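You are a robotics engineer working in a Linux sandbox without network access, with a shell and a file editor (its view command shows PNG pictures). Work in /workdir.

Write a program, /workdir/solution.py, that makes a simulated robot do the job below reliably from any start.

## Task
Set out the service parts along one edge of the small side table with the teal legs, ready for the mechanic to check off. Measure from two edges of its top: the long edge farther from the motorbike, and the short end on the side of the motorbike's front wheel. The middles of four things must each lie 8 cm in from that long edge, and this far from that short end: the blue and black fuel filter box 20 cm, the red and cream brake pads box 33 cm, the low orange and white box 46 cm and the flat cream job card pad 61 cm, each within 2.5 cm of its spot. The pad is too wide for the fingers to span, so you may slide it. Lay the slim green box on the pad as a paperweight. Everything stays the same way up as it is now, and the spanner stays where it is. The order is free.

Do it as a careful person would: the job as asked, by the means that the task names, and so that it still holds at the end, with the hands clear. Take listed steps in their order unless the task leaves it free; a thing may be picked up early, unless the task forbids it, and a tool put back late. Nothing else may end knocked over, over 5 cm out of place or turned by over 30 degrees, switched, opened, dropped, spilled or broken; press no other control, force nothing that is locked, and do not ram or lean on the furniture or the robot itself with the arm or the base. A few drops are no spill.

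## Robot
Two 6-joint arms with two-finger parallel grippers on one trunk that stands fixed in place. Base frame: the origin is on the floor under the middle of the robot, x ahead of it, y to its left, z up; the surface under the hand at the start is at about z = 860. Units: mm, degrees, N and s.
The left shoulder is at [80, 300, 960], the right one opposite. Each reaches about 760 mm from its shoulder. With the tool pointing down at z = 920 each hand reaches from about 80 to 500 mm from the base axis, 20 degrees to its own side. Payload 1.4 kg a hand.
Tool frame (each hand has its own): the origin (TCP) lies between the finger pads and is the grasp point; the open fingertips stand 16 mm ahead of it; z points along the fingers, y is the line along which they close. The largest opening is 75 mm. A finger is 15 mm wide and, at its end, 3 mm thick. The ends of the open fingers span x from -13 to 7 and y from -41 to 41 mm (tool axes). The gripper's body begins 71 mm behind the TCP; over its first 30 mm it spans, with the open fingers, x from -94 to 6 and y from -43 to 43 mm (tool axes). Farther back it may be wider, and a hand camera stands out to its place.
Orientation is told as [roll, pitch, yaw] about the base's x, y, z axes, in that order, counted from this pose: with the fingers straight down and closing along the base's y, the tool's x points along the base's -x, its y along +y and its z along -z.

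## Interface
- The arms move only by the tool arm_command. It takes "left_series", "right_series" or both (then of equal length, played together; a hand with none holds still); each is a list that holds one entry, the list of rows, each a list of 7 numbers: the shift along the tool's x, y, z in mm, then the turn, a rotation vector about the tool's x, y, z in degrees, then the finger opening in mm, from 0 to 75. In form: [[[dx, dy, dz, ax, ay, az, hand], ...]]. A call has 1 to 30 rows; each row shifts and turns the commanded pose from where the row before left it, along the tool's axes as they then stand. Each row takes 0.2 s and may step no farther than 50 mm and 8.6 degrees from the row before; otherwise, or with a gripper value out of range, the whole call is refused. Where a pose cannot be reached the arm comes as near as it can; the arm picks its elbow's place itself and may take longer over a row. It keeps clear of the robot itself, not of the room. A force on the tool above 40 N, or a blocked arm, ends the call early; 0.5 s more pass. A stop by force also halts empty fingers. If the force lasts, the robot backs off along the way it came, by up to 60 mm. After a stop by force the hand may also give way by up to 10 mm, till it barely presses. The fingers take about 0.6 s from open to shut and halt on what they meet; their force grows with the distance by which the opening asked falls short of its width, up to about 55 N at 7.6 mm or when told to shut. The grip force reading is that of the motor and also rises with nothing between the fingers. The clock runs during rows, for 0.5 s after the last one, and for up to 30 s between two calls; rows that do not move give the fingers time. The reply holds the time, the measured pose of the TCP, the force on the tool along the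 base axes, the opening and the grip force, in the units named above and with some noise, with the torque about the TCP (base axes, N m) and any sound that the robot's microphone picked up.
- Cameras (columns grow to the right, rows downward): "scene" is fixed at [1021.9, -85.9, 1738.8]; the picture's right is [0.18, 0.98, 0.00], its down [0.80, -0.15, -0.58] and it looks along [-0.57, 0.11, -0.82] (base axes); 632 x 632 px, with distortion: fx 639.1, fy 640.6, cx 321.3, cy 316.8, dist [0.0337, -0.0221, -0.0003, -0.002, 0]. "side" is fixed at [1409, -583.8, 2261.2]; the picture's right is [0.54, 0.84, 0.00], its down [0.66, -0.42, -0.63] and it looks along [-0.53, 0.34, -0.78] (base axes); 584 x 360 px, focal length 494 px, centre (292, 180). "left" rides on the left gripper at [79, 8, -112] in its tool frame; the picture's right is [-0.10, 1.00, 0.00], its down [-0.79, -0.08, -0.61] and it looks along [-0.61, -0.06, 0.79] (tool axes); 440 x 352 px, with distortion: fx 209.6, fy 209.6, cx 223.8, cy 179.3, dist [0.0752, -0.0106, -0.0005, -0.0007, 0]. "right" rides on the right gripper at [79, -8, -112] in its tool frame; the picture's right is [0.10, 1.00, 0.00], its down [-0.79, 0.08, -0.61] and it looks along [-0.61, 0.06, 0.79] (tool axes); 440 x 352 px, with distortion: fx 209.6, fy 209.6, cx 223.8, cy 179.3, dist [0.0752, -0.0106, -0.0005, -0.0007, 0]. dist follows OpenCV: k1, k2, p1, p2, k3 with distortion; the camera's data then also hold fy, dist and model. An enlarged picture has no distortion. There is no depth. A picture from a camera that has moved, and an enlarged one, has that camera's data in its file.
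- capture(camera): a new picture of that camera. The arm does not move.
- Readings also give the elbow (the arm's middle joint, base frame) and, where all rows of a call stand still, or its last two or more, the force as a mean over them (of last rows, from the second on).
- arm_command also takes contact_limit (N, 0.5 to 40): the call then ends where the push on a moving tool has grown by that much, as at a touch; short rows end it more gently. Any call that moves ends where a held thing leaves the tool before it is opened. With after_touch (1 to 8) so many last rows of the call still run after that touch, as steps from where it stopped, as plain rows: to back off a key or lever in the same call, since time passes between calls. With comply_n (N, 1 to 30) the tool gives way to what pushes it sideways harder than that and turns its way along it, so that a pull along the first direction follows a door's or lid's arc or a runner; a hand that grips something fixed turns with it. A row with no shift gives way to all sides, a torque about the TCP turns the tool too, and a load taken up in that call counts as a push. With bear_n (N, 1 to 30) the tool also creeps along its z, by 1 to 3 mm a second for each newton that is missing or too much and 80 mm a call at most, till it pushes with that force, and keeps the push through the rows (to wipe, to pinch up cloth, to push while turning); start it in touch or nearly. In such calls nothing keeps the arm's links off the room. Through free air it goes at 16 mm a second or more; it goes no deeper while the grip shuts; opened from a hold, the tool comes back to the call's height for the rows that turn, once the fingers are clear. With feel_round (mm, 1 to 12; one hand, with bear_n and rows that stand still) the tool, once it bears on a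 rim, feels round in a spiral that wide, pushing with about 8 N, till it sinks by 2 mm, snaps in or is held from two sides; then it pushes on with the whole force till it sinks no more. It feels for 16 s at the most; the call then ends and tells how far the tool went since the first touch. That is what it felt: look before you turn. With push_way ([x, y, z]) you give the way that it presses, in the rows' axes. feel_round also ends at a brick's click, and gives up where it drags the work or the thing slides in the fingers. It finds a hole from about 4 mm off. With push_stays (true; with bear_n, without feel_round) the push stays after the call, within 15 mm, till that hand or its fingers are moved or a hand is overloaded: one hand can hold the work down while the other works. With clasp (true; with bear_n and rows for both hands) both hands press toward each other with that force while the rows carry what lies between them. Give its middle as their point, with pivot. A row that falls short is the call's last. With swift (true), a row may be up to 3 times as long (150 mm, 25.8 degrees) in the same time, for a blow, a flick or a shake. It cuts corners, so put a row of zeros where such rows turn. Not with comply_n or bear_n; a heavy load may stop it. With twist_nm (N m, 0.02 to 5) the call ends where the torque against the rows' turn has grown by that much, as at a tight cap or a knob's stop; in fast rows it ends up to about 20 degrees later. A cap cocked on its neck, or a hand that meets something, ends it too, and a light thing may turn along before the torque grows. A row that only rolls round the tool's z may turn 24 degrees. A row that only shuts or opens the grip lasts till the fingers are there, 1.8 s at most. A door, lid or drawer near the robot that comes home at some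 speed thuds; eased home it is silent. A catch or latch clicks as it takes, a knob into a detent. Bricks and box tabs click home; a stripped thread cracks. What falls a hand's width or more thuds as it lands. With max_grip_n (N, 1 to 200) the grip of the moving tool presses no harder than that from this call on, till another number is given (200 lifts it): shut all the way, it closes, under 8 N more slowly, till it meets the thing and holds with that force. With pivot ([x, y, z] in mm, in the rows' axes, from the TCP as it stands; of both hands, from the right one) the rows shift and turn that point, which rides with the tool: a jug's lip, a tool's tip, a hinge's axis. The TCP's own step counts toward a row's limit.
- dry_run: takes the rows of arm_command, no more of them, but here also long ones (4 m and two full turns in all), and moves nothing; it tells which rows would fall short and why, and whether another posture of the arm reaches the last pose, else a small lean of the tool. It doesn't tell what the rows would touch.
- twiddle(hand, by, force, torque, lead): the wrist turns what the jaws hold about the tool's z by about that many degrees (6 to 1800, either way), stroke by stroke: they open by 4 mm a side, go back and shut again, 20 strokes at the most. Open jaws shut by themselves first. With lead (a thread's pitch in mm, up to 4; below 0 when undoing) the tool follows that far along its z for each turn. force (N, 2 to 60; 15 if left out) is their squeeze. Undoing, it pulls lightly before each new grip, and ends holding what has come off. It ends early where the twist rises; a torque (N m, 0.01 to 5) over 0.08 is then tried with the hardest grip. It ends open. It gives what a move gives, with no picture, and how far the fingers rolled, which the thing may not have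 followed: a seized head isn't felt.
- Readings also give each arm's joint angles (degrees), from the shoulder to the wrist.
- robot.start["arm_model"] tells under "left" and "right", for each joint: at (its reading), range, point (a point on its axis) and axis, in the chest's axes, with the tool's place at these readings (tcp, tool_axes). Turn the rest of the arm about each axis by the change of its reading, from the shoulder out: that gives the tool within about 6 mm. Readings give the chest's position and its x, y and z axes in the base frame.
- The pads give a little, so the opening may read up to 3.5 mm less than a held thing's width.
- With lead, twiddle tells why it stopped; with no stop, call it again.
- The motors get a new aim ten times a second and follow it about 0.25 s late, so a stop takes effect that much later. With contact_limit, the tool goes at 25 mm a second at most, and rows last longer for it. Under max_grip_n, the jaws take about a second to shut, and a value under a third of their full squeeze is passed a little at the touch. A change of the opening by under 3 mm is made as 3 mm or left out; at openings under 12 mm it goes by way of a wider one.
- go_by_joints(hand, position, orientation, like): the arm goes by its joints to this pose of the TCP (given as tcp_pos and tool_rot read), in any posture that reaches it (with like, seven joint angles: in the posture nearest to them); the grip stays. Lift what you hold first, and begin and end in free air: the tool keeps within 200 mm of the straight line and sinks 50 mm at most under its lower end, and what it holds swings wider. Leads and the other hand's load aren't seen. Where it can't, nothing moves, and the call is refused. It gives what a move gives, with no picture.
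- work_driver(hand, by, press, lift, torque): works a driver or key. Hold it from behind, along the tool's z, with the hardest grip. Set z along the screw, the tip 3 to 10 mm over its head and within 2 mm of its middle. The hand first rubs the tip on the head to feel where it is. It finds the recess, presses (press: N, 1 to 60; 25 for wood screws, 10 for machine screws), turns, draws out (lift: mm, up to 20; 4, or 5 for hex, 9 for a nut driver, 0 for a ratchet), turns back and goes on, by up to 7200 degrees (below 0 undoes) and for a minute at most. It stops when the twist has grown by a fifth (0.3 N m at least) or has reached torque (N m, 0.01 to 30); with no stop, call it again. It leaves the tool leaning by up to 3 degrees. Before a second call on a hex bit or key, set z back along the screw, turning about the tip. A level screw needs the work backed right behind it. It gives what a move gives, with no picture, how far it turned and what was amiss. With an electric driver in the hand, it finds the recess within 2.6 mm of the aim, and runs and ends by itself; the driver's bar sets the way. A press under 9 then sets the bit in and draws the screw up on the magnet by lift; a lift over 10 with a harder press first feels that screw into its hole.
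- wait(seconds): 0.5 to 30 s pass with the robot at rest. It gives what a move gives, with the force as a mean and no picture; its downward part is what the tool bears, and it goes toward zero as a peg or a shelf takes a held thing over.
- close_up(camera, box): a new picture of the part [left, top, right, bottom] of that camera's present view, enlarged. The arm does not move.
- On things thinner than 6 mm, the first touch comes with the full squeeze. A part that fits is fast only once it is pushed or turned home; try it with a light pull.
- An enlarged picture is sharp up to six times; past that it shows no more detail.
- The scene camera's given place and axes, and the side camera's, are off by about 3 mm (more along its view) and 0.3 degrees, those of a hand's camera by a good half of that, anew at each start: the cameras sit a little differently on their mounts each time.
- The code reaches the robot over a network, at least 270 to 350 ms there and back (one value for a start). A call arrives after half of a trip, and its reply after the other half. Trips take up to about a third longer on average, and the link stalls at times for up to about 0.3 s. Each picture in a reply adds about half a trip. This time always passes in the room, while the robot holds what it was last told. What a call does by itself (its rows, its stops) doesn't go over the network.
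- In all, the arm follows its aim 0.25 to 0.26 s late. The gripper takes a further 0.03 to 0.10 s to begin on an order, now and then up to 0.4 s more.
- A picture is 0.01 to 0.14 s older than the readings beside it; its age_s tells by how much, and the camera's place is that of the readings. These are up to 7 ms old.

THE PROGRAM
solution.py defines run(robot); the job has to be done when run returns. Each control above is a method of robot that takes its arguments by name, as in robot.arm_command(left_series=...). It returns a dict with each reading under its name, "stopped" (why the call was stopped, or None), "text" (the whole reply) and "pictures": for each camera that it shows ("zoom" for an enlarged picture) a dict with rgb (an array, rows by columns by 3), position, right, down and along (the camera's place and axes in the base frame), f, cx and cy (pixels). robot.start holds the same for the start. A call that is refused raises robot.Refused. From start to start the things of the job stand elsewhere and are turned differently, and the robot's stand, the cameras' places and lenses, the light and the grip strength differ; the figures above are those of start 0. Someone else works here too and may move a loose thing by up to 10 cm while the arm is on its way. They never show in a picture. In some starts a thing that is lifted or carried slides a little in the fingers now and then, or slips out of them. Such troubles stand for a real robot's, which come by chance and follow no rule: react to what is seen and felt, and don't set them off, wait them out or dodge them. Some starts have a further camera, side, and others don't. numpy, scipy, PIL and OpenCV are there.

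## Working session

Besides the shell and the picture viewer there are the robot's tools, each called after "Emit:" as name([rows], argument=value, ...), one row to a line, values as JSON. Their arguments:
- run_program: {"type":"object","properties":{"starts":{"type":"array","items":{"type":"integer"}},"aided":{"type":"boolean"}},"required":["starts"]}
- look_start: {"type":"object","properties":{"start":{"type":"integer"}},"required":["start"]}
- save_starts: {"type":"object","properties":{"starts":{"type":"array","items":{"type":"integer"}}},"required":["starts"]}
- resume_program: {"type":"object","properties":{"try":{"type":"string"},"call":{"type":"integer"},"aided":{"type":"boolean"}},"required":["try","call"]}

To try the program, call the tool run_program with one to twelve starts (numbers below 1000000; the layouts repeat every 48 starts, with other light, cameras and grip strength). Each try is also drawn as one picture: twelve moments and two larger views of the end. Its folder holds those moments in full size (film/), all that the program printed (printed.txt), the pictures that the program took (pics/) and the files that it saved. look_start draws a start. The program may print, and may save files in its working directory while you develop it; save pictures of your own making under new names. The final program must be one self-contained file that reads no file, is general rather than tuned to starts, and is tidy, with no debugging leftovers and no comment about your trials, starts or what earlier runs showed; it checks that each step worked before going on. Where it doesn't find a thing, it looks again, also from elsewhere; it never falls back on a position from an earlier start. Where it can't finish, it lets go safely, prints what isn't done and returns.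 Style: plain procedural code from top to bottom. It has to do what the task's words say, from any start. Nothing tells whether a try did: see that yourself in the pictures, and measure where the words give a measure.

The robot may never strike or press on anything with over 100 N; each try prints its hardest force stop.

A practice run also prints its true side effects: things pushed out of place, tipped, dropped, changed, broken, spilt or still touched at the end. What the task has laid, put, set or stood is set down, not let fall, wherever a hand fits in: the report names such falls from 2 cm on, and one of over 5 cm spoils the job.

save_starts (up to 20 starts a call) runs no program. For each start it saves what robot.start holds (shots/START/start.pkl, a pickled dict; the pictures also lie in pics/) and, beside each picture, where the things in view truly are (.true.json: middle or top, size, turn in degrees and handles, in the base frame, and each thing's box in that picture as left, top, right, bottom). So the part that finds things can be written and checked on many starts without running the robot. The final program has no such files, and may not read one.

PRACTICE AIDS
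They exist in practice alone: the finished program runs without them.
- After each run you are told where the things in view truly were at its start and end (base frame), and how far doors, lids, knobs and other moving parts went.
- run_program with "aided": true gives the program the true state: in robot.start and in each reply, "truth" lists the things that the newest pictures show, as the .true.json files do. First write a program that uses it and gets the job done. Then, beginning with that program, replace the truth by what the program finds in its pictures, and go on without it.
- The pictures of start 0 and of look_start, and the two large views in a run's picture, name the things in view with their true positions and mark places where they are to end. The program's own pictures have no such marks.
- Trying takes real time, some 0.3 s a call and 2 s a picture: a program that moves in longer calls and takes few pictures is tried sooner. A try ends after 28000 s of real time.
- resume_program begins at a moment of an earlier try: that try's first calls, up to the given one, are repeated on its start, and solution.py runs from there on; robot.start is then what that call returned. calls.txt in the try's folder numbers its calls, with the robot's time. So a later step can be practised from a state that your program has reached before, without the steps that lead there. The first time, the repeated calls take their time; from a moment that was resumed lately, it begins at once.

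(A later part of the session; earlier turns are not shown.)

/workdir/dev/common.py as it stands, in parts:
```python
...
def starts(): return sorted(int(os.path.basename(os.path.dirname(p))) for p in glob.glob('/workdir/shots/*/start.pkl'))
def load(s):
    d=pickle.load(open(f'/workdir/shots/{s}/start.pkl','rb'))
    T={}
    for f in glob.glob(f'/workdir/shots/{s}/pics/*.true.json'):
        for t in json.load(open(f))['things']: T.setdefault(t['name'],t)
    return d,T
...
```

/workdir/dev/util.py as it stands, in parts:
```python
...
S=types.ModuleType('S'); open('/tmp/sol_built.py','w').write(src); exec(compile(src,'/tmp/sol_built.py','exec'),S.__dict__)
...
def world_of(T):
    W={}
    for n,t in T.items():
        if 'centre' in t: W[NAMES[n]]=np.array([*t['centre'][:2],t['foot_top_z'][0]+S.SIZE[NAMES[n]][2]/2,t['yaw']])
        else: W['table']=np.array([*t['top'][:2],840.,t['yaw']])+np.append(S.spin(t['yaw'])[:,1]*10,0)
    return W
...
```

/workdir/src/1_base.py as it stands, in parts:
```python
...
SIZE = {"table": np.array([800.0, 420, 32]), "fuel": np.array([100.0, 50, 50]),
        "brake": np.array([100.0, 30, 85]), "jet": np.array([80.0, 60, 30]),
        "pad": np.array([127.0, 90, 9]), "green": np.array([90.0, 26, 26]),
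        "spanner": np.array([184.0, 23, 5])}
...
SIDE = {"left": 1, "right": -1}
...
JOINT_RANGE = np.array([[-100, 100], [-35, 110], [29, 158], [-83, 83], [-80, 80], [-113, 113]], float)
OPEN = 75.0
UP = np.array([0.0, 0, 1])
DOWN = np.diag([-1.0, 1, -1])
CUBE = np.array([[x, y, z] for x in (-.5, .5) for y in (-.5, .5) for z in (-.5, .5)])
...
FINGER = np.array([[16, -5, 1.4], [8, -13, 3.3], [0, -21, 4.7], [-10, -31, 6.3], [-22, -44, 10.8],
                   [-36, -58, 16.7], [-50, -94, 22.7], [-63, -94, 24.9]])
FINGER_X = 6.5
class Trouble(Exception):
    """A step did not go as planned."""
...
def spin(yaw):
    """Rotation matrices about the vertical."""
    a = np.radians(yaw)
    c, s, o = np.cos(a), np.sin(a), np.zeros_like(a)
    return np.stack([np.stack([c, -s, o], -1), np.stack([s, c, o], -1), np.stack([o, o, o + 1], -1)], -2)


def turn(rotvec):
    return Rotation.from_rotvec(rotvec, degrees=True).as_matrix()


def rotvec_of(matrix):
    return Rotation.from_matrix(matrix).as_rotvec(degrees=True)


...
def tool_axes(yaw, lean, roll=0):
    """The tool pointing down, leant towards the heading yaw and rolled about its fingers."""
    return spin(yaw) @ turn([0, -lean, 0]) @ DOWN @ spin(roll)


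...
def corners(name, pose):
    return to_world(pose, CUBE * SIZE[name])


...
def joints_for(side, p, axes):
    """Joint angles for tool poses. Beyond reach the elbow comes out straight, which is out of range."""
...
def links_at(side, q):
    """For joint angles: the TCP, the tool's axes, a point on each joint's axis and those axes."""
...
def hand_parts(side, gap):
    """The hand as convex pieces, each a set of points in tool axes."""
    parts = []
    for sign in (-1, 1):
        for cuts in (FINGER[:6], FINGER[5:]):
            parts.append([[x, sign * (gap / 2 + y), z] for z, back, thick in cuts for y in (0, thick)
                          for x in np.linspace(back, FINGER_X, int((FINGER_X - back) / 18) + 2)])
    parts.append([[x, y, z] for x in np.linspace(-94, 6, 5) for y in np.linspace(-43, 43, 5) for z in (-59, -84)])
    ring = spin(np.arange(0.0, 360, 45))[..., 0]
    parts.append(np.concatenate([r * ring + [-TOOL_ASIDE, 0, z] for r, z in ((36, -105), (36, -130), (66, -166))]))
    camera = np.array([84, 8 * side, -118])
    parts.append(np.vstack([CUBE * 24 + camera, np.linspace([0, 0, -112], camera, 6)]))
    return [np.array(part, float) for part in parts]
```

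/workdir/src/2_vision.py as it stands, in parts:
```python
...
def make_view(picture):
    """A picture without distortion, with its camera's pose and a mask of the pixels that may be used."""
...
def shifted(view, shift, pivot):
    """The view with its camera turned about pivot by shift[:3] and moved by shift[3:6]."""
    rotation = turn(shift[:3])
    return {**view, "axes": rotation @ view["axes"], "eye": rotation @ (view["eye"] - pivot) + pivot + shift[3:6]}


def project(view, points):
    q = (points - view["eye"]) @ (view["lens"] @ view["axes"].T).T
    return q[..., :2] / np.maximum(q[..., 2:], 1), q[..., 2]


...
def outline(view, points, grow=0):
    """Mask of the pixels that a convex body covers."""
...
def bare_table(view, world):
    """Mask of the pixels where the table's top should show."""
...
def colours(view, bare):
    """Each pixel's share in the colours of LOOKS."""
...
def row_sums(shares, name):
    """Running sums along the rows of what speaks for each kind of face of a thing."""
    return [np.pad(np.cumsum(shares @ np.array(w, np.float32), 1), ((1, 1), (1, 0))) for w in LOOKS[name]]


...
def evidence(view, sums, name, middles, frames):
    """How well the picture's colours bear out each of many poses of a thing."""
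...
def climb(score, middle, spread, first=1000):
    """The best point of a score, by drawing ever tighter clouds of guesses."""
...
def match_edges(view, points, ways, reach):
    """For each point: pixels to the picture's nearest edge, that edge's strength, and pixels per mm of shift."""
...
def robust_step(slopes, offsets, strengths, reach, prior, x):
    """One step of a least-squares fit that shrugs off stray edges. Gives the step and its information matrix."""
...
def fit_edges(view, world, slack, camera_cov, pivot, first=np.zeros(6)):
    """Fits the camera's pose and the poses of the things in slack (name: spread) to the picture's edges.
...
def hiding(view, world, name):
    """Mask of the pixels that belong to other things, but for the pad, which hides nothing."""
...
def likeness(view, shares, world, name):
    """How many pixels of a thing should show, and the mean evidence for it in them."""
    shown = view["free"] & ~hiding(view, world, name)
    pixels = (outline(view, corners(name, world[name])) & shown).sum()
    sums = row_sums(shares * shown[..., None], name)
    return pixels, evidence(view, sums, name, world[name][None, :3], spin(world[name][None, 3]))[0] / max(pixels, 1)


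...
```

```bash
cd /workdir && cat dev/v1.py dev/t4.py dev/t5.py dev/t6.py dev/explore2.py dev/kin.py
```

```text
import numpy as np, cv2
from scipy.spatial.transform import Rotation
TOP=860.0
SIZE={'table':(800,420,32),'fuel':(100,50,50),'brake':(100,30,85),'jet':(80,60,30),'pad':(127,90,9),'green':(90,26,26),'spanner':(184,23,5)}
SIZE={k:np.array(v,float) for k,v in SIZE.items()}
NAMES={'side table top':'table','fuel filter box':'fuel','brake pads box':'brake','jet kit box':'jet','job card pad':'pad','spark plug box':'green','12 mm spanner':'spanner'}
def world_of(T):
    W={}
    for n,t in T.items():
        if 'centre' in t: W[NAMES[n]]=np.array([*t['centre'][:2],t['foot_top_z'][0]+SIZE[NAMES[n]][2]/2,t['yaw']])
        else: W['table']=np.array([*t['top'][:2],840.5,t['yaw']])+np.append(spin(t['yaw'])[:,1]*10,0)
    return W
def spin(yaw):
    a=np.radians(yaw); c,s=np.cos(a),np.sin(a); o=np.zeros_like(c)
    return np.stack([np.stack([c,-s,o],-1),np.stack([s,c,o],-1),np.stack([o,o,o+1],-1)],-2)
def turn(v): return Rotation.from_rotvec(v,degrees=True).as_matrix()
def make_view(pic):
    K=np.array([[pic['f'],0,pic['cx']-.5],[0,pic.get('fy',pic['f']),pic['cy']-.5],[0,0,1]])
    d=np.array(pic.get('dist',np.zeros(5)),float)
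    h,w=pic['rgb'].shape[:2]
    mx,my=cv2.initUndistortRectifyMap(K,d,None,K,(w,h),cv2.CV_32FC1)
    rgb=cv2.remap(pic['rgb'],mx,my,cv2.INTER_CUBIC,borderMode=cv2.BORDER_REPLICATE)
    ok=(mx>1)&(my>1)&(mx<w-2)&(my<h-2)
    R=Rotation.from_matrix(np.stack([pic['right'],pic['down'],pic['along']],1)).as_matrix()
    return dict(K=K,R=R,p=np.array(pic['position'],float),rgb=rgb,log=np.log(cv2.GaussianBlur(rgb.astype(np.float32),(0,0),0.7)+12),free=ok)
def proj(v,P):
    q=(P-v['p'])@v['R']@v['K'].T
    return q[...,:2]/np.maximum(q[...,2:],1),q[...,2]
def outline(v,P,grow=0):
    m=np.zeros(v['free'].shape,np.uint8)
    uv,z=proj(v,P)
    if (z>10).sum()>2:
        hull=cv2.convexHull(np.round(uv[z>10]).astype(np.int32)); cv2.fillConvexPoly(m,hull,1)
        if grow: cv2.polylines(m,[hull],True,1,2*grow)
    return m>0
CUBE=np.array([[x,y,z] for x in(-.5,.5) for y in(-.5,.5) for z in(-.5,.5)])
def corners(n,b): return (CUBE*SIZE[n])@spin(b[3]).T+b[:3]
def hand_parts(gap,cam_y=8):
    parts=[]
    for s in(-1,1):
        g=gap/2
        parts.append([[x,s*(g+t),z] for x,z,th in((6,16,2),(-5,16,2),(-60,-38,12),(7,-52,25),(7,-63,25),(-60,-63,25)) for t in(0,th)])
        parts.append([[x,s*(g+t),z] for x,z,th in((-60,-38,12),(-94,-48,20),(-94,-63,25),(-60,-63,25)) for t in(0,th)])
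    w=max(43,gap/2+25)
    parts.append(CUBE*[100,2*w,8]+[-44,0,-63])
    parts.append(CUBE*[100,88,20]+[-44,0,-75])
    parts.append(CUBE*[60,60,80]+[-44,0,-125])
    return [np.array(p,float) for p in parts]
def hidden(eye,P,n,b):
    Q=spin(b[3]); e=(eye-b[:3])@Q; d=(P-eye)@Q; d=np.where(np.abs(d)<1e-6,1e-6,d); h=SIZE[n]/2+2
    t1,t2=(-h-e)/d,(h-e)/d
    a,c=np.minimum(t1,t2).max(1),np.maximum(t1,t2).min(1)
    return (a<c)&(a<1)&(c>0)
def edge_points(v,W,n,spacing=5):
    b=W[n]; Q=spin(b[3]); h=SIZE[n]/2; eye=(v['p']-b[:3])@Q; P=[];D=[];S=[]
    for k in range(3):
        i,j=(k+1)%3,(k+2)%3
        for si in(-1,1):
            for sj in(-1,1):
                seen=int(si*eye[i]>h[i])+int(sj*eye[j]>h[j])
                if not seen: continue
                t=np.arange(-h[k]+2,h[k]-1.9,1.0); q=np.zeros((len(t),3)); q[:,k]=t; q[:,i]=si*h[i]; q[:,j]=sj*h[j]
                q=q@Q.T+b[:3]; uv,z=proj(v,q); H,Wd=v['free'].shape
                ok=(z>20)&(uv[:,0]>0)&(uv[:,1]>0)&(uv[:,0]<Wd-1)&(uv[:,1]<H-1)
                if ok.sum()<2: continue
                q,uv=q[ok],uv[ok]; _,idx=np.unique(np.linalg.norm(uv-uv[0],axis=1)//spacing,return_index=True)
                P.append(q[idx]); D.append(np.tile(Q[:,k],(len(idx),1))); S.append(np.full(len(idx),seen))
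    if not P: return np.zeros((0,3)),np.zeros((0,3)),np.zeros(0)
    P,D,S=np.concatenate(P),np.concatenate(D),np.concatenate(S)
    uv=np.round(proj(v,P)[0]).astype(int); ok=v['free'][uv[:,1],uv[:,0]]
    for m in W:
        if m not in(n,'table'): ok&=~hidden(v['p'],P,m,W[m])
    return P[ok],D[ok],S[ok]
def find_edges(v,P,D,reach):
    uv,z=proj(v,P); t=proj(v,P+D)[0]-uv; t/=np.linalg.norm(t,axis=1,keepdims=True)+1e-9; n=np.stack([-t[:,1],t[:,0]],1)
    s=np.arange(-reach-2,reach+2.1,0.5)
    prof=0
    for a in(-2,0,2):
        g=(uv[:,None]+a*t[:,None]+s[None,:,None]*n[:,None]).astype(np.float32)
        prof=prof+cv2.remap(v['log'],g[...,0],g[...,1],cv2.INTER_LINEAR,borderMode=cv2.BORDER_REPLICATE)/3
    d=prof[:,4:]-prof[:,:-4]; m=d.mean(2,keepdims=True)
    g=np.sqrt(3*((d-m)**2).sum(2)+m[...,0]**2); s=s[2:-2]
    mid=g[:,1:-1]; peak=(mid>=g[:,:-2])&(mid>g[:,2:])
    off=s[1:-1]+0.25*(g[:,:-2]-g[:,2:])/np.minimum(g[:,:-2]-2*mid+g[:,2:],-1e-6)
    st=peak*mid**2/(mid**2+0.07**2)
    sc=st*np.exp(-2*(s[1:-1]/reach)**2); k=sc.argmax(1); r=np.arange(len(P))
    M=v['K']@v['R'].T
    G=(n@M[:2]-(n*uv).sum(1,keepdims=True)*M[2])/z[:,None]
    return np.where(sc[r,k]>0,off[r,k],0),st[r,k],G,uv,n
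def moved(v,x,pivot):
    Q=turn(x[:3]); return {**v,'R':Q@v['R'],'p':Q@(v['p']-pivot)+pivot+x[3:6]}
def fit(v0,W0,names,pivot,sig_cam,sig_box,x0=None,reaches=(6,6,4,4,3,3,2,2)):
    sig=np.concatenate([sig_cam]+[sig_box]*len(names)).astype(float); x=np.zeros(len(sig))
    if x0 is not None: x[:6]=x0
    for reach in reaches:
        v=moved(v0,x,pivot); W={**W0,**{n:W0[n]+np.insert(x[6+3*k:9+3*k],2,0) for k,n in enumerate(names)}}
        J=[];E=[];S=[];I=[]
        for k,n in enumerate(names):
            P,D,_=edge_points(v,W,n)
            if not len(P): continue
            e,s,G,_,_=find_edges(v,P,D,reach); j=np.zeros((len(P),len(x)))
            j[:,:3]=-np.radians(np.cross(P-pivot-x[3:6],G)); j[:,3:6]=-G; j[:,6+3*k:8+3*k]=G[:,:2]; j[:,8+3*k]=np.radians(np.cross(P-W[n][:3],G)[:,2])
            J.append(j);E.append(e);S.append(s);I+=[k]*len(P)
        J,E,S,I=np.concatenate(J),np.concatenate(E),np.concatenate(S),np.array(I); dx=np.zeros(len(x))
        for it in range(6):
            w=S/(1+((E-J@dx)/(reach/4))**2)/1.0**2
            H=J.T@(J*w[:,None])+np.diag(sig**-2); dx=np.linalg.solve(H,J.T@(w*E)-x/sig**2)
        x+=dx
    v=moved(v0,x,pivot); W={**W0,**{n:W0[n]+np.insert(x[6+3*k:9+3*k],2,0) for k,n in enumerate(names)}}
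    good=S*(np.abs(E-J@dx)<1)
    return v,W,x,np.linalg.inv(H),{n:(int((I==k).sum()),round(float(good[I==k].mean()),2)) for k,n in enumerate(names) if (I==k).any()}
def draw(v,W,scale=1):
    im=cv2.resize(v['rgb'],None,fx=scale,fy=scale,interpolation=cv2.INTER_CUBIC)
    fr=cv2.resize(v['free'].astype(np.uint8),None,fx=scale,fy=scale,interpolation=cv2.INTER_NEAREST)
    cv2.drawContours(im,cv2.findContours(fr,cv2.RETR_LIST,cv2.CHAIN_APPROX_NONE)[0],-1,(0,255,255),1)
    for n in W:
        P,_,_=edge_points(v,W,n,3)
        for u in proj(v,P)[0]: cv2.circle(im,tuple(np.round(((u+.5)*scale-.5)).astype(int).tolist()),0,(255,0,255),-1)
    return im

FACES=[(k,s) for k in range(3) for s in(-1,1) if (k,s)!=(2,-1)]
def face_quad(n,k,s,shrink=0):
    h=SIZE[n]/2; q=np.zeros((4,3)); q[:,k]=s*h[k]
    q[:,(k+1)%3]=np.array([-1,1,1,-1])*(h[(k+1)%3]-shrink); q[:,(k+2)%3]=np.array([-1,-1,1,1])*(h[(k+2)%3]-shrink)*s
    return q
def bare_table(v,W,grow=4):
    b=W['table']; g=np.stack(np.meshgrid(np.linspace(-.48,.48,41),np.linspace(-.47,.47,21),[.6]),-1).reshape(-1,3)
    P=(g*SIZE['table'])@spin(b[3]).T+b[:3]
    m=outline(v,P)&v['free']
    for n in W:
        if n!='table': m&=~outline(v,corners(n,W[n]),grow)
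    return m
def features(v,bare):
    L=v['log']-np.median(v['log'][bare],0)
    return np.stack([L[...,0]-L[...,1],L[...,2]-L[...,1],L.mean(2)],-1)
def ramp(x,a,b): return np.clip((x-a)/(b-a),0,1)
def classes(v,bare):
    F=features(v,bare); a,b,l=F[...,0],F[...,1],F[...,2]
    c=np.hypot(a,b); h=np.degrees(np.arctan2(b,a))
    vivid=ramp(c,.08,.2)
    hue=[vivid*ramp(np.abs((h-m+180)%360-180),w+6,w-6) for m,w in((0,25),(-50,25),(-140,25),(130,28))]
    light=(1-vivid)*ramp(l,.09,.2); dark=(1-vivid)*ramp(l,-.45,-.75)
    rest=1-vivid-light-dark
    cream=rest*ramp(a-b,.03,.07)
    return np.stack(hue+[light,dark,cream,rest-cream],-1).astype(np.float32)*v['free'][...,None]
# red orange green blue light dark cream plain
WEIGHTS={'brake':[[3,0,-1,-1,0,-.5,0,-1.5],[2,0,-1,-1,.5,.5,1.5,-.6],[2,0,-1,-1,2,-.5,1,-1.5]],
'fuel':[[-1,0,-1,3,-1,.5,0,-1.5],[-1,-1,-1,3,0,1.5,0,-1.2],[-1,-1,-1,3,0,1.5,0,-1.2]],
'jet':[[0,3,-1,-1,0,-.5,0,-1.5],[0,2,-1,-1,1,.5,1,-.6],[-1,3,-1,-1,2,-.5,1,-1.5]],
'green':[[-1,-1,3,-1,0,0,0,-1.5],[-1,-1,3,-1,0,0,0,-1.5],[-1,-1,3,-1,1.5,0,0,-1.5]],
'pad':[[0,-1,-1,-1,.5,0,1,-.5],[2,-1,-1,-1,.5,0,1,-.5],[0,-1,-1,-1,2,-.5,1,-1]]}
def row_sums(cl,n):
    return [np.pad(np.cumsum(cl@np.array(w,np.float32),1),((1,1),(1,0))) for w in WEIGHTS[n]]
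def quad_sum(C,uv,rows=14):
    a,b=uv,np.roll(uv,-1,-2)
    area=(a[...,0]*b[...,1]-a[...,1]*b[...,0]).sum(-1)
    out=np.zeros(len(uv)); k=area<0; a,b=a[k],b[k]
    lo,hi=np.clip(a[...,1].min(1),-1,C.shape[0]-2),np.clip(a[...,1].max(1),-1,C.shape[0]-2)
    r=(lo[:,None]+(hi-lo)[:,None]*(np.arange(rows)+.5)/rows)[...,None]
    a,b=a[:,None],b[:,None]
    cross=(a[...,1]<=r).astype(int)-(b[...,1]<=r)
    u=a[...,0]+(r-a[...,1])*(b[...,0]-a[...,0])/np.where(cross!=0,b[...,1]-a[...,1],1)
    val=C[np.round(r).astype(int)+1,np.clip(u+1,0,C.shape[1]-1).astype(int)]
    out[k]=-(val*cross).sum((1,2))*(hi-lo)/rows
    return out
def box_score(v,sums,n,Q,c):
    """Q (H,3,3), c (H,3): box frames in the world as seen by v"""
    s=0
    for k,sg in FACES:
        uv,z=proj(v,np.einsum('hij,kj->hki',Q,face_quad(n,k,sg))+c[:,None])
        s=s+quad_sum(sums[k],uv)*(z.min(1)>5)
    return s
def coarse(v,W,names,pivot,sig,rng):
    cl=classes(v,bare_table(v,W)); sums={n:row_sums(cl,n) for n in names}
    area={n:outline(v,corners(n,W[n]))[v['free']].sum() for n in names}
    names=[n for n in names if area[n]>150 and proj(v,corners(n,W[n]))[1].min()>15]
    sig=np.array(sig,float); mean=np.zeros(6); cov=np.diag(sig**2)
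    if not names: return mean
    for it in range(7):
        x=rng.multivariate_normal(mean,cov,1000 if it==0 else 500)
        Qi=turn(-x[:,:3]); s=-0.5*((x/sig)**2).sum(1)
        for n in names:
            c=np.einsum('hij,hj->hi',Qi,W[n][:3]-pivot-x[:,3:])+pivot
            s=s+box_score(v,sums[n],n,Qi@spin(W[n][3]),c)/np.sqrt(area[n])*0.7
        e=x[np.argsort(-s)[:40]]; mean=e.mean(0); cov=1.3*np.cov(e.T)+np.diag((sig*.02)**2)
    return mean
def hand_view(pic,p,R,gap):
    v=make_view(pic)
    for part in hand_parts(gap): v['free']=v['free']&~outline(v,part@R.T+p,5)
    return v
from common import *
from v1 import *
from kin import *
import time,sys
np.set_printoptions(precision=1,suppress=True,linewidth=200)
rng=np.random.default_rng(0); ims=[]; out=[]
for s in (0,1,2):
    L=pickle.load(open(f'/workdir/runs/005_start{s}/log.pkl','rb'))
    d,T=load(s); W=world_of(T); W.pop('spanner'); last=None
    for tag,r,cmd in L:
        if 'left_tcp_pos' in r: last=r
        for h,pic in r['pictures'].items():
            if h in('left','right') and tag=='cap':
                t=time.time()
                p=np.array(last[h+'_tcp_pos']); R=rot_of(last[h+'_tool_rot'])
                v=hand_view(pic,p,R,75); names=[n for n in W if n!='table']
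                x0=coarse(v,W,names,p,[3,3,3,6,6,6],rng)
                v2,W2,x,C,q=fit(v,W,list(W),p,[4,4,4,8,8,8],[.4,.4,.4],x0)
                print(s,h,ik(1 if h=='left' else -1,p,R)[0].round(),'tool rot',x[:3]@R,'base rot',x[:3],'pos',x[3:6],'sd',np.sqrt(np.diag(C))[3:6].max().round(1),'d',np.abs(x[:6]-x0).max().round(1),np.mean([a[1] for a in q.values()]).round(2))
                ims.append(draw(v2,W2)); out.append((s,h,p,R,x[:6],C[:6,:6],v2,W2,q,last))
pickle.dump(out,open('handfits.pkl','wb'))
save('a.png',montage(ims[:24:2],4))
from common import *
from v1 import *
from kin import *
np.set_printoptions(precision=2,suppress=True,linewidth=200)
out=pickle.load(open('handfits.pkl','rb'))
G={}
for s,h,p,R,x,C,v2,W2,q,last in out:
    if len(q)<3 or np.mean([a[1] for a in q.values()])<0.62 or p[2]<940: continue
    side=1 if h=='left' else -1
    qq=ik(side,p,R)[0]; O,A,pp,RR=chain(side,qq); assert np.abs(pp-p).max()<0.01 and np.abs(RR-R).max()<1e-3
    J=np.vstack([A.T,np.radians(np.cross(A,p-O)).T])
    cam=p+R@[79,8*side,-112]
    Jc=np.block([[R,np.zeros((3,3))],[np.radians(np.cross(R.T,p-cam)).T,R]])
    masses=[(O[1]+O[2])/2,(O[2]+O[3])/2,O[4],p-90*R[:,2]-44*R[:,0]]; m=[1.5,1.2,0.8,0.8]; first=[0,0,1,2,3,3]
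    tau=np.array([sum(m[k]*np.cross(masses[k]-O[j],[0,0,-9.81e-3])@A[j] for k in range(first[j],4)) for j in range(6)])
    G.setdefault((s,h),[]).append((x,C,J,Jc,tau,qq))
for sag in (0,1):
    keys=list(G); rows=[];b=[]; N=15*len(keys)+4
    for i,k in enumerate(keys):
        for x,C,J,Jc,tau,qq in G[k]:
            A=np.zeros((6,N)); A[:,15*i:15*i+6]=J; A[:,15*i+6:15*i+12]=Jc; A[3:,15*i+12:15*i+15]=np.eye(3); A[:,-4:]=(J*tau)[:,1:5]*sag
            Lw=np.linalg.cholesky(np.linalg.inv(C+np.diag([.2,.2,.2,.7,.7,.7])**2)).T
            rows.append((A,x,Lw,k))
    pr=np.r_[np.tile([3]*6+[.2]*3+[1.5]*3+[.01]*3,len(keys)),[3]*4]
    A=np.vstack([r[2]@r[0] for r in rows]+[np.diag(1/pr)]); b=np.concatenate([r[2]@r[1] for r in rows]+[np.zeros(N)])
    th=np.linalg.lstsq(A,b,rcond=None)[0]
    res=np.array([r[1]-r[0]@th for r in rows])
    print('sag',sag,'rms',res.std(0),'max',np.abs(res).max(0),'coef',th[-4:])
    for i,k in enumerate(keys): print('  ',k,th[15*i:15*i+12])
from common import *
from v1 import *
from kin import *
np.set_printoptions(precision=1,suppress=True,linewidth=200)
V=[]
for s in starts():
    d,T=load(s)
    for h in ('left','right'):
        p=np.array(d[h+'_tcp_pos']); R=rot_of(d[h+'_tool_rot']); v=make_view(d['pictures'][h])
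        v['p']=(v['p']-p)@R; v['R']=R.T@v['R']; V.append(v)
zs=np.array([16,8,0,-10,-20,-30,-40,-50,-57,-63.]); th=np.interp(-zs,[-16,0,52,63],[2,5,22,25])
zi=np.array([16,8,0,-10,-20,-30]); xi=np.interp(-zi,[-16,38],[-5,-60]); yi=np.zeros(len(zi))
def model():
    P=[];D=[];I=[]
    for s in(-1,1):
        for base,line in((0,np.stack([6.5+0*zs,37.5+th,zs],1)),(len(zs),np.stack([xi,37.5+yi,zi],1))):
            for k in range(len(line)-1):
                for t in(.2,.5,.8):
                    P.append((line[k]*(1-t)+line[k+1]*t)*[1,s,1]); dd=(line[k+1]-line[k])*[1,s,1]; D.append(dd/np.linalg.norm(dd))
                    w=np.zeros(len(zs)+len(zi)); w[base+k]=(1-t)*s; w[base+k+1]=t*s; I.append(w)
    return np.array(P),np.array(D),np.array(I)
X=np.zeros((len(V),3))
for it in range(6):
    P,D,I=model(); A=[];b=[];Q=[]
    for i,v in enumerate(V):
        x=np.zeros(3) if it<3 else X[i].copy()
        for reach in(12,9,6,4,3):
            e,s,G,_,_=find_edges({**v,'p':v['p']+x},P,D,reach); dx=np.zeros(3)
            for _ in range(5):
                w=s/(1+((e+G@dx)/(reach/4))**2); dx=np.linalg.solve(G.T@(G*w[:,None])+np.eye(3)/4,-G.T@(w*e)-x/4)
            x+=dx
        X[i]=x; r=e+G@dx; Q.append(np.mean(s*(np.abs(r)<1)))
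        A.append(I*G[:,1:2]*np.sqrt(w)[:,None]); b.append((r-G@X.mean(0))*np.sqrt(w))
    u=np.linalg.lstsq(np.vstack(A),np.concatenate(b),rcond=None)[0]; th+=u[:len(zs)]; yi+=u[len(zs):]
    print(X.mean(0),X.std(0),np.percentile(Q,[0,10,50]).round(2),th,yi)
print(X[:6])
def run(robot):
    np.set_printoptions(suppress=True,linewidth=200)
    x=X(robot)
    try: body(x,robot)
    finally: x.save()
def body(x,robot):
    T={t['name']:t for t in robot.start['truth']}
    for h in SIDE:
        s=SIDE[h]
        x.move(h,[400,300*s,960],pose_R(0,10),tag='up')
        x.move(h,[260,300*s,980],pose_R(0,0),tag='park')
    x.cap('scene')
    r=robot.dry_run(right_series=[[[-100,0,0,0,0,0,75]]]); print(r['text'])
    for h,names in (('right',['brake pads box','fuel filter box','jet kit box','job card pad']),('left',['job card pad','jet kit box','spark plug box'])):
        s=SIDE[h]
        x.move(h,[400,300*s,1020],pose_R(0,25),tag='up')
        for n in names:
            c=np.array(T[n]['centre']); az=np.degrees(np.arctan2(c[1]-300*s,c[0]-60))
            for dyaw,lean,z,back in ((0,35,1020,20),(40,35,1000,30),(-40,35,1000,30),(0,20,985,90)):
                R=pose_R(az+dyaw,lean); p=np.array([c[0]-back*np.cos(np.radians(az)),c[1]-back*np.sin(np.radians(az)),z])
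                q,m=ik(s,p,R)
                if m<6 or (q<LIM[:,0]+3).any() or (q>LIM[:,1]-3).any(): continue
                x.move(h,p,R,tag=n[:5]); x.cap(h)
        x.move(h,[400,300*s,1020],pose_R(0,25),tag='up')
        x.move(h,[400,300*s,930],pose_R(0,0),tag='down'); x.cap(h)
        if h=='right':
            for z in range(900,862,-3): x.move(h,[400,300*s,z],pose_R(0,0),tag='step',hold=0)
            x.cap(h)
            x.move(h,[400,300*s,900],pose_R(0,0),tag='step')
            for d in (2,4,6,8,10,8,6,4,2,0): x.move(h,[400,300*s+d,900],pose_R(0,0),tag='side',hold=0)
        else:
            r=x.move(h,[400,300*s,850],pose_R(0,0),tag='touch',step=5,hold=0,contact_limit=6); print(r['text'])
            x.cmd[h]=(np.array(r[h+'_tcp_pos']),pose_R(0,0))
            x.move(h,x.cmd[h][0],pose_R(0,0),tag='still')
            x.cap(h)
        x.move(h,[400,300*s,930],pose_R(0,0),tag='up')
        x.move(h,[260,300*s,980],pose_R(0,0),tag='park')
import numpy as np
from scipy.spatial.transform import Rotation as Rot
DOWN=np.diag([-1.0,1.0,-1.0])
def rot_of(rpy): return Rot.from_euler('xyz',rpy,degrees=True).as_matrix()@DOWN
def rpy_of(R): return Rot.from_matrix(R@DOWN).as_euler('xyz',degrees=True)
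def fk_model(m,q):
    R=np.eye(3); t=np.zeros(3)
    for a,p,d in zip(m['axis'],m['point'],np.array(q)-m['at']):
        a=np.array(a,float)
        if not a.any(): continue
        Q=Rot.from_rotvec(a/np.linalg.norm(a)*np.radians(d)).as_matrix(); p=np.array(p)
        t=R@(p-Q@p)+t; R=R@Q
    return R@np.array(m['tcp'])+t, R@np.array(m['tool_axes']).T
LIM=np.array([[-148,148],[-88,118],[2,175],[-88,88],[-88,88],[-118,118.]])
def ik(side,p,R):
    p=np.asarray(p,float); x=R[...,0]; z=R[...,2]
    w=p-166.3*z-44*x-np.array([60,300*side,960.])
    az=np.arctan2(w[...,1],w[...,0]); c,s=np.cos(az),np.sin(az); o=np.zeros_like(c)
    e=np.stack([c,s,o],-1); n=np.stack([-s,c,o],-1)
    sway=np.arcsin(np.clip((z*n).sum(-1),-1,1))
    ph=np.arctan2((z*e).sum(-1),z[...,2])%(2*np.pi)
    r=np.hypot(w[...,0],w[...,1])-20-74*np.sin(ph); h=w[...,2]-74*np.cos(ph)
    D=np.hypot(r,h)
    bend=np.arccos(np.clip((D*D-264**2-252.2**2)/(2*264*252.2),-1,1))
    q2=np.arctan2(r,h)-np.arctan2(252.2*np.sin(bend),264+252.2*np.cos(bend))
    q3=bend+np.radians(13.77)
    u=np.sin(ph)[...,None]*e+np.cos(ph)[...,None]*np.array([0,0,1.])
    a5=np.cross(n,u)
    roll=np.arctan2((np.cross(a5,x)*z).sum(-1),(a5*x).sum(-1))
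    return np.degrees(np.stack([az,q2,q3,ph-q2-q3,sway,roll],-1)),516.2-D
def pose_R(yaw,lean=0,tilt=0):
    return Rot.from_euler('ZYX',[yaw,-lean,tilt],degrees=True).as_matrix()@DOWN
def chain(side,q):
    """joint points, axes, tcp, R"""
    q=np.radians(q); e=np.array([np.cos(q[0]),np.sin(q[0]),0]); n=np.array([-e[1],e[0],0]); up=np.array([0,0,1.])
    d=lambda a: np.sin(a)*e+np.cos(a)*up
    base=np.array([60,300*side,960.]); sh=base+20*e; el=sh+264*d(q[1]); w4=el+252.2*d(q[1]+q[2]-np.radians(13.77)); u=d(q[1]+q[2]+q[3]); w5=w4+74*u
    a5=np.cross(n,u); z=np.cos(q[4])*u+np.sin(q[4])*n; x=np.cos(q[5])*a5+np.sin(q[5])*np.cross(z,a5)
    R=np.stack([x,np.cross(z,x),z],1)
    return np.array([base,sh,el,w4,w5,w5]),np.array([up,n,n,n,-a5,z]),w5+166.3*z+44*x,R
```

View /workdir/start0/pics/000_scene.png

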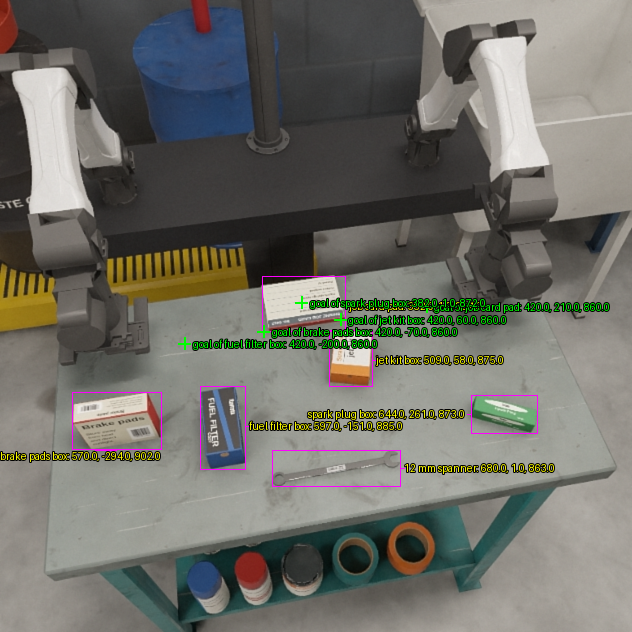

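```bash
cd /workdir/dev && cat > t8.py <<'E'
from util import *
for s in starts():
    d,T=load(s); W=world_of(T)
    p=d['pictures']
    print(s,np.array(p['scene']['position']).round(),np.array(p['side']['position']).round() if 'side' in p else None,'tb',W['table'][[0,1,3]].round(),'|',' '.join(f"{n}{W[n][[0,1,3]].round().astype(int)}" for n in S.TITLE if n in W))
E
python3 t8.py
```

```text
0 [1022.  -86. 1739.] [1409. -584. 2261.] tb [540.   0.  90.] | green[644 261  63] fuel[ 597 -151    0] pad[382   1 -90] brake[ 570 -294  -90] jet[509  58 164]
1 [ 967. -472. 1622.] [1410.   66. 1847.] tb [540.   0.  90.] | green[ 621  203 -159] fuel[459 -74   0] pad[382  56 -90] brake[ 578 -268  -90] jet[583  48  80]
2 [1030.  134. 1717.] [1019. -881. 2287.] tb [540.  50.  90.] | green[657 164  43] fuel[ 569 -147    0] pad[419  13 -90] brake[ 552 -281  -90] jet[625  15 -79]
3 [ 796. -721. 1974.] [ 230. -526. 1713.] tb [540.  50.  90.] | green[ 578  307 -103] fuel[629 -25   0] pad[422 -90 -90] brake[ 578 -219  -90] jet[530 113 -30]
4 [ 930.  472. 1674.] [ 826. -375. 1674.] tb [540. 150.  90.] | green[558 426 175] fuel[602 241   0] pad[419 214 -90] brake[687 125 -90] jet[651 356  83]
5 [ 723. -496. 1623.] [ 970.  351. 1693.] tb [540. 150.  90.] | green[630 279 145] fuel[ 650 -187    0] pad[408 -26 -90] brake[607 -94 -90] jet[ 491  110 -174]
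6 [ 897. -596. 1506.] [1006.  451. 1637.] tb [540.  50.  90.] | green[668 193 -88] fuel[ 633 -101    0] pad[408  86 -90] brake[ 504 -139  -90] jet[585  41  60]
7 [1032.  190. 1701.] [ 292.  602. 1718.] tb [540.  50.  90.] | green[ 610  204 -142] fuel[ 580 -130    0] pad[ 419 -102  -90] brake[ 572 -286  -90] jet[564  37 -48]
8 [ 887. -608. 1495.] [1008.  147. 1742.] tb [540.  50.  90.] | green[702 149 -22] fuel[ 606 -176    0] pad[438 -81 -90] brake[ 531 -265  -90] jet[606  60 -32]
9 [1014.  498. 1596.] [1010. -319. 1621.] tb [490.  50.  90.] | green[421 407  72] fuel[553  93   0] pad[389 229 -90] brake[587 -98 -90] jet[545 347 167]
10 [1119.  -20. 1595.] [1565. -526. 2097.] tb [490.   0.  90.] | green[ 654  212 -157] fuel[530  34   0] pad[327 162 -90] brake[ 477 -166  -90] jet[527 133  43]
11 [ 939.  227. 1735.] [1327. -400. 1790.] tb [490.   0.  90.] | green[613 234  49] fuel[ 427 -110    0] pad[339  93 -90] brake[ 645 -126  -90] jet[513 215  83]
12 [ 426. -649. 1627.] [1083. -625. 1895.] tb [540.  50.  90.] | green[656 279   7] fuel[ 480 -113    0] pad[476  53 -90] brake[ 502 -248  -90] jet[601  14 112]
13 [ 963.  664. 1477.] [1293. -664. 1650.] tb [540.  50.  90.] | green[623 318  81] fuel[514 -29   0] pad[418 201 -90] brake[ 605 -177  -90] jet[544 214 -63]
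14 [1149. -159. 1570.] [ 590.  616. 1723.] tb [540.  50.  90.] | green[626 121  18] fuel[ 491 -108    0] pad[394 100 -90] brake[ 680 -276  -90] jet[577  -7  51]
15 [1074.  531. 1494.] [1081. -322. 1494.] tb [540. 150.  90.] | green[508 239 -97] fuel[465 -74   0] pad[405  97 -90] brake[ 442 -176  -90] jet[ 598  159 -115]
16 [1154.  264. 1575.] [1132. -790. 1691.] tb [540.  50.  90.] | green[559 230 165] fuel[ 612 -113    0] pad[446 -27 -90] brake[ 539 -228  -90] jet[ 559   61 -138]
17 [ 998.  404. 1747.] [1202. -314. 1544.] tb [629.   7.  45.] | green[ 740   23 -138] fuel[468 -92 -45] pad[ 567  161 -135] brake[ 431 -218 -135] jet[ 680  -77 -140]
18 [1064. -850. 1679.] [1064.  -64. 1698.] tb [540.  50.  90.] | green[ 616  233 -119] fuel[630   5   0] pad[410  -1 -90] brake[ 685 -241  -90] jet[517  29 -76]
19 [1084.  -46. 1637.] [1648.  -86. 2129.] tb [490.   0.  90.] | green[607 309 -79] fuel[600  49   0] pad[338 193 -90] brake[ 542 -117  -90] jet[ 519  180 -129]
20 [ 783. -615. 2032.] [ 861.  307. 1751.] tb [490.  50.  90.] | green[ 464  130 -114] fuel[ 479 -268    0] pad[ 372 -181  -90] brake[ 561 -293  -90] jet[572 -39  53]
21 [1036. -510. 1456.] [ 181. -773. 1992.] tb [490.   0.  90.] | green[663 273  -9] fuel[581 112   0] pad[397  83 -90] brake[ 610 -131  -90] jet[ 502  241 -175]
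22 [ 947. -423. 1593.] [1500. -311. 2226.] tb [490.  50.  90.] | green[463 180  92] fuel[ 391 -210    0] pad[384  32 -90] brake[ 601 -240  -90] jet[535 -26 -81]
23 [1544.  268. 1632.] [1062. -358. 1578.] tb [540.  50.  90.] | green[ 685  166 -148] fuel[ 590 -201    0] pad[429 -79 -90] brake[ 699 -183  -90] jet[527 135  -5]
24 [1187.  -80. 1560.] [1033. -809. 1761.] tb [540.  50.  90.] | green[ 454  384 -148] fuel[668  37   0] pad[388 109 -90] brake[520 -67 -90] jet[613 296 132]
25 [1163.   34. 1600.] [ 698. -630. 1600.] tb [540.  50.  90.] | green[539 277  95] fuel[553 150   0] pad[389 134 -90] brake[645  51 -90] jet[628 322  54]
26 [1183.  -36. 1578.] [1140.  629. 1885.] tb [540.   0.  90.] | green[655 110  30] fuel[ 602 -220    0] pad[444 -11 -90] brake[ 519 -283  -90] jet[568  12  58]
27 [ 730. -552. 1664.] [ 630.  620. 1686.] tb [540.  50.  90.] | green[ 627  248 -106] fuel[ 522 -155    0] pad[403 -55 -90] brake[ 631 -299  -90] jet[474  86 100]
28 [1000.   88. 1758.] [ 689. -460. 1758.] tb [540.  50.  90.] | green[585 356   1] fuel[633  15   0] pad[397   9 -90] brake[ 532 -112  -90] jet[529 110 158]
29 [ 752. -668. 1521.] [ 890.  502. 1660.] tb [540.  50.  90.] | green[549 141 -87] fuel[ 575 -128    0] pad[413  13 -90] brake[ 491 -291  -90] jet[559  34  63]
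30 [ 221. -655. 2060.] [ 945. -231. 1789.] tb [540. 150.  90.] | green[580 469  41] fuel[582 229   0] pad[415 431 -90] brake[595  78 -90] jet[536 328  73]
31 [1100. -314. 1546.] [1665.  -67. 2134.] tb [540.  50.  90.] | green[565 240  47] fuel[ 524 -110    0] pad[387  89 -90] brake[ 512 -303  -90] jet[588  91 -19]
32 [ 463. -503. 1763.] [1167.   74. 1600.] tb [540.  50.  90.] | green[ 668  337 -140] fuel[489  15   0] pad[415 193 -90] brake[690 -38 -90] jet[616 191 -74]
33 [ 745.  460. 1747.] [ 775. -468. 1747.] tb [540.   0.  90.] | green[612 116 -63] fuel[ 490 -254    0] pad[537 -47 -90] brake[ 712 -328  -90] jet[650 -70  95]
34 [ 936. -175. 1774.] [ 212. -449. 1774.] tb [540.  50.  90.] | green[541 360  -2] fuel[535  33   0] pad[401  65 -90] brake[ 690 -169  -90] jet[ 588  159 -159]
35 [1050. -201. 1691.] [ 901.  542. 1617.] tb [540.   0.  90.] | green[634 240 -86] fuel[652 -40   0] pad[400 168 -90] brake[ 544 -102  -90] jet[ 559  119 -134]
37 [ 856.  369. 1754.] [ 947. -303. 1708.] tb [490.   0.  90.] | green[496 333  57] fuel[ 542 -123    0] pad[389  99 -90] brake[442 -27 -90] jet[ 488   82 -108]
38 [1115.  162. 1626.] [ 573. -640. 1626.] tb [540.  50.  90.] | green[711 149 108] fuel[599 -99   0] pad[398 -81 -90] brake[ 495 -286  -90] jet[538  91   5]
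39 [ 709. -605. 1618.] [ 725.  698. 1618.] tb [540.  50.  90.] | green[678 234 -23] fuel[437 -98   0] pad[451  15 -90] brake[ 582 -199  -90] jet[619  61 -31]
```

```bash
cd /workdir && cat > src/3_arm.py <<'E'
# ---------------------------------------------------------------- moving an arm
#
# The motors read the joints some degrees off. A tool pose is (p, axes); the arm's "aim" and "read"
# are in the motors' terms, and "offsets" and "rest" turn those into true poses.

def tool_pose(reply, hand):
    axes = Rotation.from_euler("xyz", reply[hand + "_tool_rot"], degrees=True).as_matrix() @ DOWN
    return np.array(reply[hand + "_tcp_pos"], float), axes


def new_arm(robot, hand):
    pose = tool_pose(robot.start, hand)
    return {"robot": robot, "hand": hand, "side": SIDE[hand], "aim": pose, "read": pose, "gap": OPEN, "width": OPEN,
            "offsets": np.zeros(6), "cov": np.eye(6) * 2.5 ** 2, "rest": np.zeros(6), "mount": np.zeros(3)}


def true_joints(arm):
    return joints_for(arm["side"], *arm["read"]) + arm["offsets"]


def true_pose(arm):
    p, axes = links_at(arm["side"], true_joints(arm))[:2]
    return p + arm["rest"][3:], turn(arm["rest"][:3]) @ axes


def as_read(arm, p, axes):
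    """What the motors read when the tool is truly at this pose."""
    q = joints_for(arm["side"], p - arm["rest"][3:], turn(-arm["rest"][:3]) @ axes)
    return links_at(arm["side"], q - arm["offsets"])[:2]


def send(arm, poses, stride=FAST, still=0, **options):
    """Leads the arm's aim through the poses, with at most stride mm to a row."""
    rows, (p0, axes0) = [], arm["aim"]
    for p, axes in poses:
        swing = rotvec_of(axes0.T @ axes)
        count = int(max(np.linalg.norm(p - p0) / stride, np.linalg.norm(swing) / (stride / 5))) + 1
        rows += [[*((p - p0) / count @ axes0 @ turn(swing * k / count)), *(swing / count), arm["gap"]]
                 for k in range(count)]
        p0, axes0 = p, axes
    rows = np.array(rows + [[0] * 6 + [arm["gap"]]] * still).tolist()
    for first in range(0, len(rows), 30):
        reply = arm["robot"].arm_command(**{arm["hand"] + "_series": [rows[first:first + 30]]}, **options)
        arm["read"], arm["width"] = tool_pose(reply, arm["hand"]), reply[arm["hand"] + "_finger_gap"]
        arm["reply"] = reply
        if reply["stopped"] or "out of reach" in reply["text"]:
            arm["aim"] = arm["read"]
            raise Trouble(f"the {arm['hand']} arm stopped: {reply['stopped'] or 'out of reach'}")
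    arm["aim"] = p0, axes0


def set_fingers(arm, gap, **options):
    arm["gap"] = gap
    send(arm, [], still=3, **options)


def nudge(arm, shift, stride=SLOW, **options):
    send(arm, [(arm["aim"][0] + shift, arm["aim"][1])], stride, **options)


def settle(arm, p, axes, within=1.5):
    """Makes up for the joints' friction till the tool stands at this true pose. Gives the distance left."""
    p, axes = as_read(arm, p, axes)
    for _ in range(5):
        miss, tilt = p - arm["read"][0], rotvec_of(axes @ arm["read"][1].T)
        if np.abs(miss).max() < within:
            break
        send(arm, [(arm["aim"][0] + .8 * np.clip(miss, -12, 12), turn(.5 * tilt) @ arm["aim"][1])], SLOW)
    return np.linalg.norm(p - arm["read"][0])


def go(arm, poses, stride=FAST, **options):
    """Moves through true poses."""
    send(arm, [as_read(arm, *pose) for pose in poses], stride, **options)


def go_by_joints(arm, goals):
    """Moves through true joint angles, each joint at an even pace."""
    poses, q = [], true_joints(arm)
    for goal in goals:
        steps = np.linspace(q, goal, int(np.abs(goal - q).max() / 3.5) + 2)[1:]
        poses += zip(*links_at(arm["side"], steps - arm["offsets"])[:2])
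        q = goal
    send(arm, poses, 42)


def parked(side):
    return joints_for(side, np.array([215.0, 430 * side, 1010]), tool_axes(40 * side, 5))


# ---------------------------------------------------------------- the cameras and the arms

def mask_arm(view, arm, grow):
    p, axes = true_pose(arm)
    joints = links_at(arm["side"], true_joints(arm))[2]
    bodies = [part @ axes.T + p for part in hand_parts(arm["side"], arm["width"])]
    bodies += [np.vstack([CUBE * 80 + joints[k], CUBE * 80 + joints[k + 1]]) for k in (1, 2, 3)]
    for body in bodies:
        view["free"] = view["free"] & ~outline(view, body, grow)


def room_view(arms, camera):
    view = make_view(arms[0]["robot"].capture(camera=camera)["pictures"][camera])
    for arm in arms:
        mask_arm(view, arm, 5)
    return view


def hand_view(arm):
    """A new picture of the hand's camera, posed as well as is known, with the hand masked out."""
    view = make_view(arm["robot"].capture(camera=arm["hand"])["pictures"][arm["hand"]])
    (p, axes), (true_p, true_axes) = arm["read"], true_pose(arm)
    view["eye"] = view["eye"] + axes @ arm["mount"]
    for part in hand_parts(arm["side"], arm["width"])[:6]:
        view["free"] &= ~outline(view, part @ axes.T + p, 5)
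    return shifted(view, np.append(rotvec_of(true_axes @ axes.T), true_p - p), p)


def find_mount(arm):
    """Finds how far the hand's camera sits off its place, from the outline of the open fingers."""
    view, (p, axes) = hand_view(arm), arm["read"]
    view = {**view, "eye": (view["eye"] - p) @ axes, "axes": axes.T @ view["axes"]}
    z, back, thick = FINGER.T
    half = arm["width"] / 2
    lines = [np.stack([0 * z + FINGER_X, half + thick, z], 1), np.stack([back, half + .4 + (16 - z) / 18, z], 1)[:5]]
    lines += [line * [1, -1, 1] for line in lines]
    points = np.concatenate([line[:-1] + share * np.diff(line, axis=0) for line in lines for share in (.2, .4, .6, .8)])
    ways = np.concatenate([np.diff(line, axis=0) / 10 for line in lines for _ in range(4)])
    shift = np.zeros(3)
    for reach in (12, 9, 6, 4, 3):
        offsets, strengths, gain = match_edges({**view, "eye": view["eye"] + shift}, points, ways, reach)
        shift += robust_step(-gain, offsets, strengths, reach, np.eye(3) / 4, shift)[0]
    if np.mean(strengths * (np.abs(offsets) < 1.5)) > .5:
        arm["mount"] = shift


def in_sight(view, world):
    """The things of which enough shows in the view, with the number of their pixels."""
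    sizes = {name: (outline(view, corners(name, world[name])) & view["free"] & ~hiding(view, world, name)).sum()
             for name in TITLE if name in world and project(view, corners(name, world[name]))[1].min() > 15}
    return {name: size for name, size in sizes.items() if size > 250}


def look_by_hand(arm, world, target):
    """Learns from the hand's camera where the tool truly is. Gives the target's pose as seen from there."""
    arm["rest"] = np.zeros(6)
    view, p = hand_view(arm), true_pose(arm)[0]
    _, _, points, ways = links_at(arm["side"], true_joints(arm))
    slopes = np.vstack([ways.T, np.radians(np.cross(ways, p - points)).T])
    cov = arm["cov"] + np.eye(6) * .3 ** 2
    expected = slopes @ cov @ slopes.T + np.diag([.4, .4, .4, 2, 2, 2]) ** 2
    shares, sizes = colours(view, bare_table(view, world)), in_sight(view, world)
    if target not in sizes:
        raise Trouble(f"the {TITLE[target]} is out of the hand's sight")
    sums = {name: row_sums(shares, name) for name in sizes}

    def score(shifts):
        total, back = -.5 * (shifts @ np.linalg.inv(expected) * shifts).sum(1), turn(-shifts[:, :3])
        for name, size in sizes.items():
            middles = np.einsum("nij,nj->ni", back, world[name][:3] - p - shifts[:, 3:]) + p
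            total += .7 * evidence(view, sums[name], name, middles, back @ spin(world[name][3])) / np.sqrt(size)
        return total

    slack = dict.fromkeys(["table", *sizes], .6)
    shift, left, seen, quality = fit_edges(view, world, slack, expected, p, climb(score, np.zeros(6), expected))
    view = shifted(view, shift, p)
    arm["debug"] = view, seen, quality, shift, {name: likeness(view, shares, seen, name) for name in sizes}
    if quality[target][1] < .45 or likeness(view, shares, seen, target)[1] < .3:
        raise Trouble(f"the {TITLE[target]} is not where it was")
    gain = cov @ slopes.T @ np.linalg.inv(expected)
    arm["offsets"] = arm["offsets"] + gain @ shift
    arm["cov"] = cov - gain @ (expected - left) @ gain.T
    arm["rest"] = shift - slopes @ gain @ shift
    return seen[target]


E
python3 - <<'E'
import re
p='/workdir/src/1_base.py'; s=open(p).read()
s=s.replace("OPEN = 75.0\n","OPEN = 75.0\nFAST, SLOW = 30, 14\n")
s=s.replace("return [np.array(part, float) for part in parts]\n","return [np.array(part, float) for part in parts]\n\n\n").rstrip('\n')+'\n\n\n'
open(p,'w').write(s)
p='/workdir/src/2_vision.py'; s=open(p).read(); open(p,'w').write(s.rstrip('\n')+'\n\n\n')
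E
cat > dev/build.sh <<'E'
#!/bin/bash
# usage: build.sh [extra files]
cd /workdir; cat src/[0-9]_*.py "$@" > solution.py; python3 -m py_compile solution.py && wc -l solution.py
E
chmod +x dev/build.sh
cat > dev/tlib.py <<'E'

import pickle
np.set_printoptions(precision=1,suppress=True,linewidth=200,legacy='1.25')
NAMES={'side table top':'table','fuel filter box':'fuel','brake pads box':'brake','jet kit box':'jet','job card pad':'pad','spark plug box':'green','12 mm spanner':'spanner'}
def world_of(TT):
    W={}
    for t in TT:
        n=t['name']
        if n not in NAMES: continue
        if 'centre' in t: W[NAMES[n]]=np.array([*t['centre'][:2],t['foot_top_z'][0]+SIZE[NAMES[n]][2]/2,t['yaw']])
        else: W['table']=np.array([*t['top'][:2],840.,t['yaw']])+np.append(spin(t['yaw'])[:,1]*10,0)
    return W
def first_park(arm):
    nudge(arm,[0,0,90],FAST)
    go_by_joints(arm,[parked(arm['side'])])
E
cat > dev/x_park.py <<'E'
def run(robot):
    arms=[new_arm(robot,h) for h in SIDE]
    for a in arms:
        find_mount(a); first_park(a)
    pics={c:robot.capture(camera=c)['pictures'][c] for c in robot.start['pictures'] if c in('scene','side')}
    pickle.dump((pics,[{k:v for k,v in a.items() if k not in('robot','reply')} for a in arms]),open('park.pkl','wb'))
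    print(arms[0]['mount'],arms[1]['mount'],list(pics))
E
dev/build.sh dev/tlib.py dev/x_park.py; cd dev; python3 -c "
from util import *
print(S.parked(1),S.parked(-1)); print(S.joints_for(1,np.array([400,300,975.]),S.DOWN),S.joints_for(1,np.array([498,300,975.]),S.DOWN))"
```

```text
689 solution.py
[ 40.   -9.8 106.   78.8   0.   -0. ] [-40.   -9.8 106.   78.8  -0.    0. ]
[ 0.  25.2 74.9 80.   0.   0. ] [  0.   61.1  13.8 105.2   0.    0. ]
```

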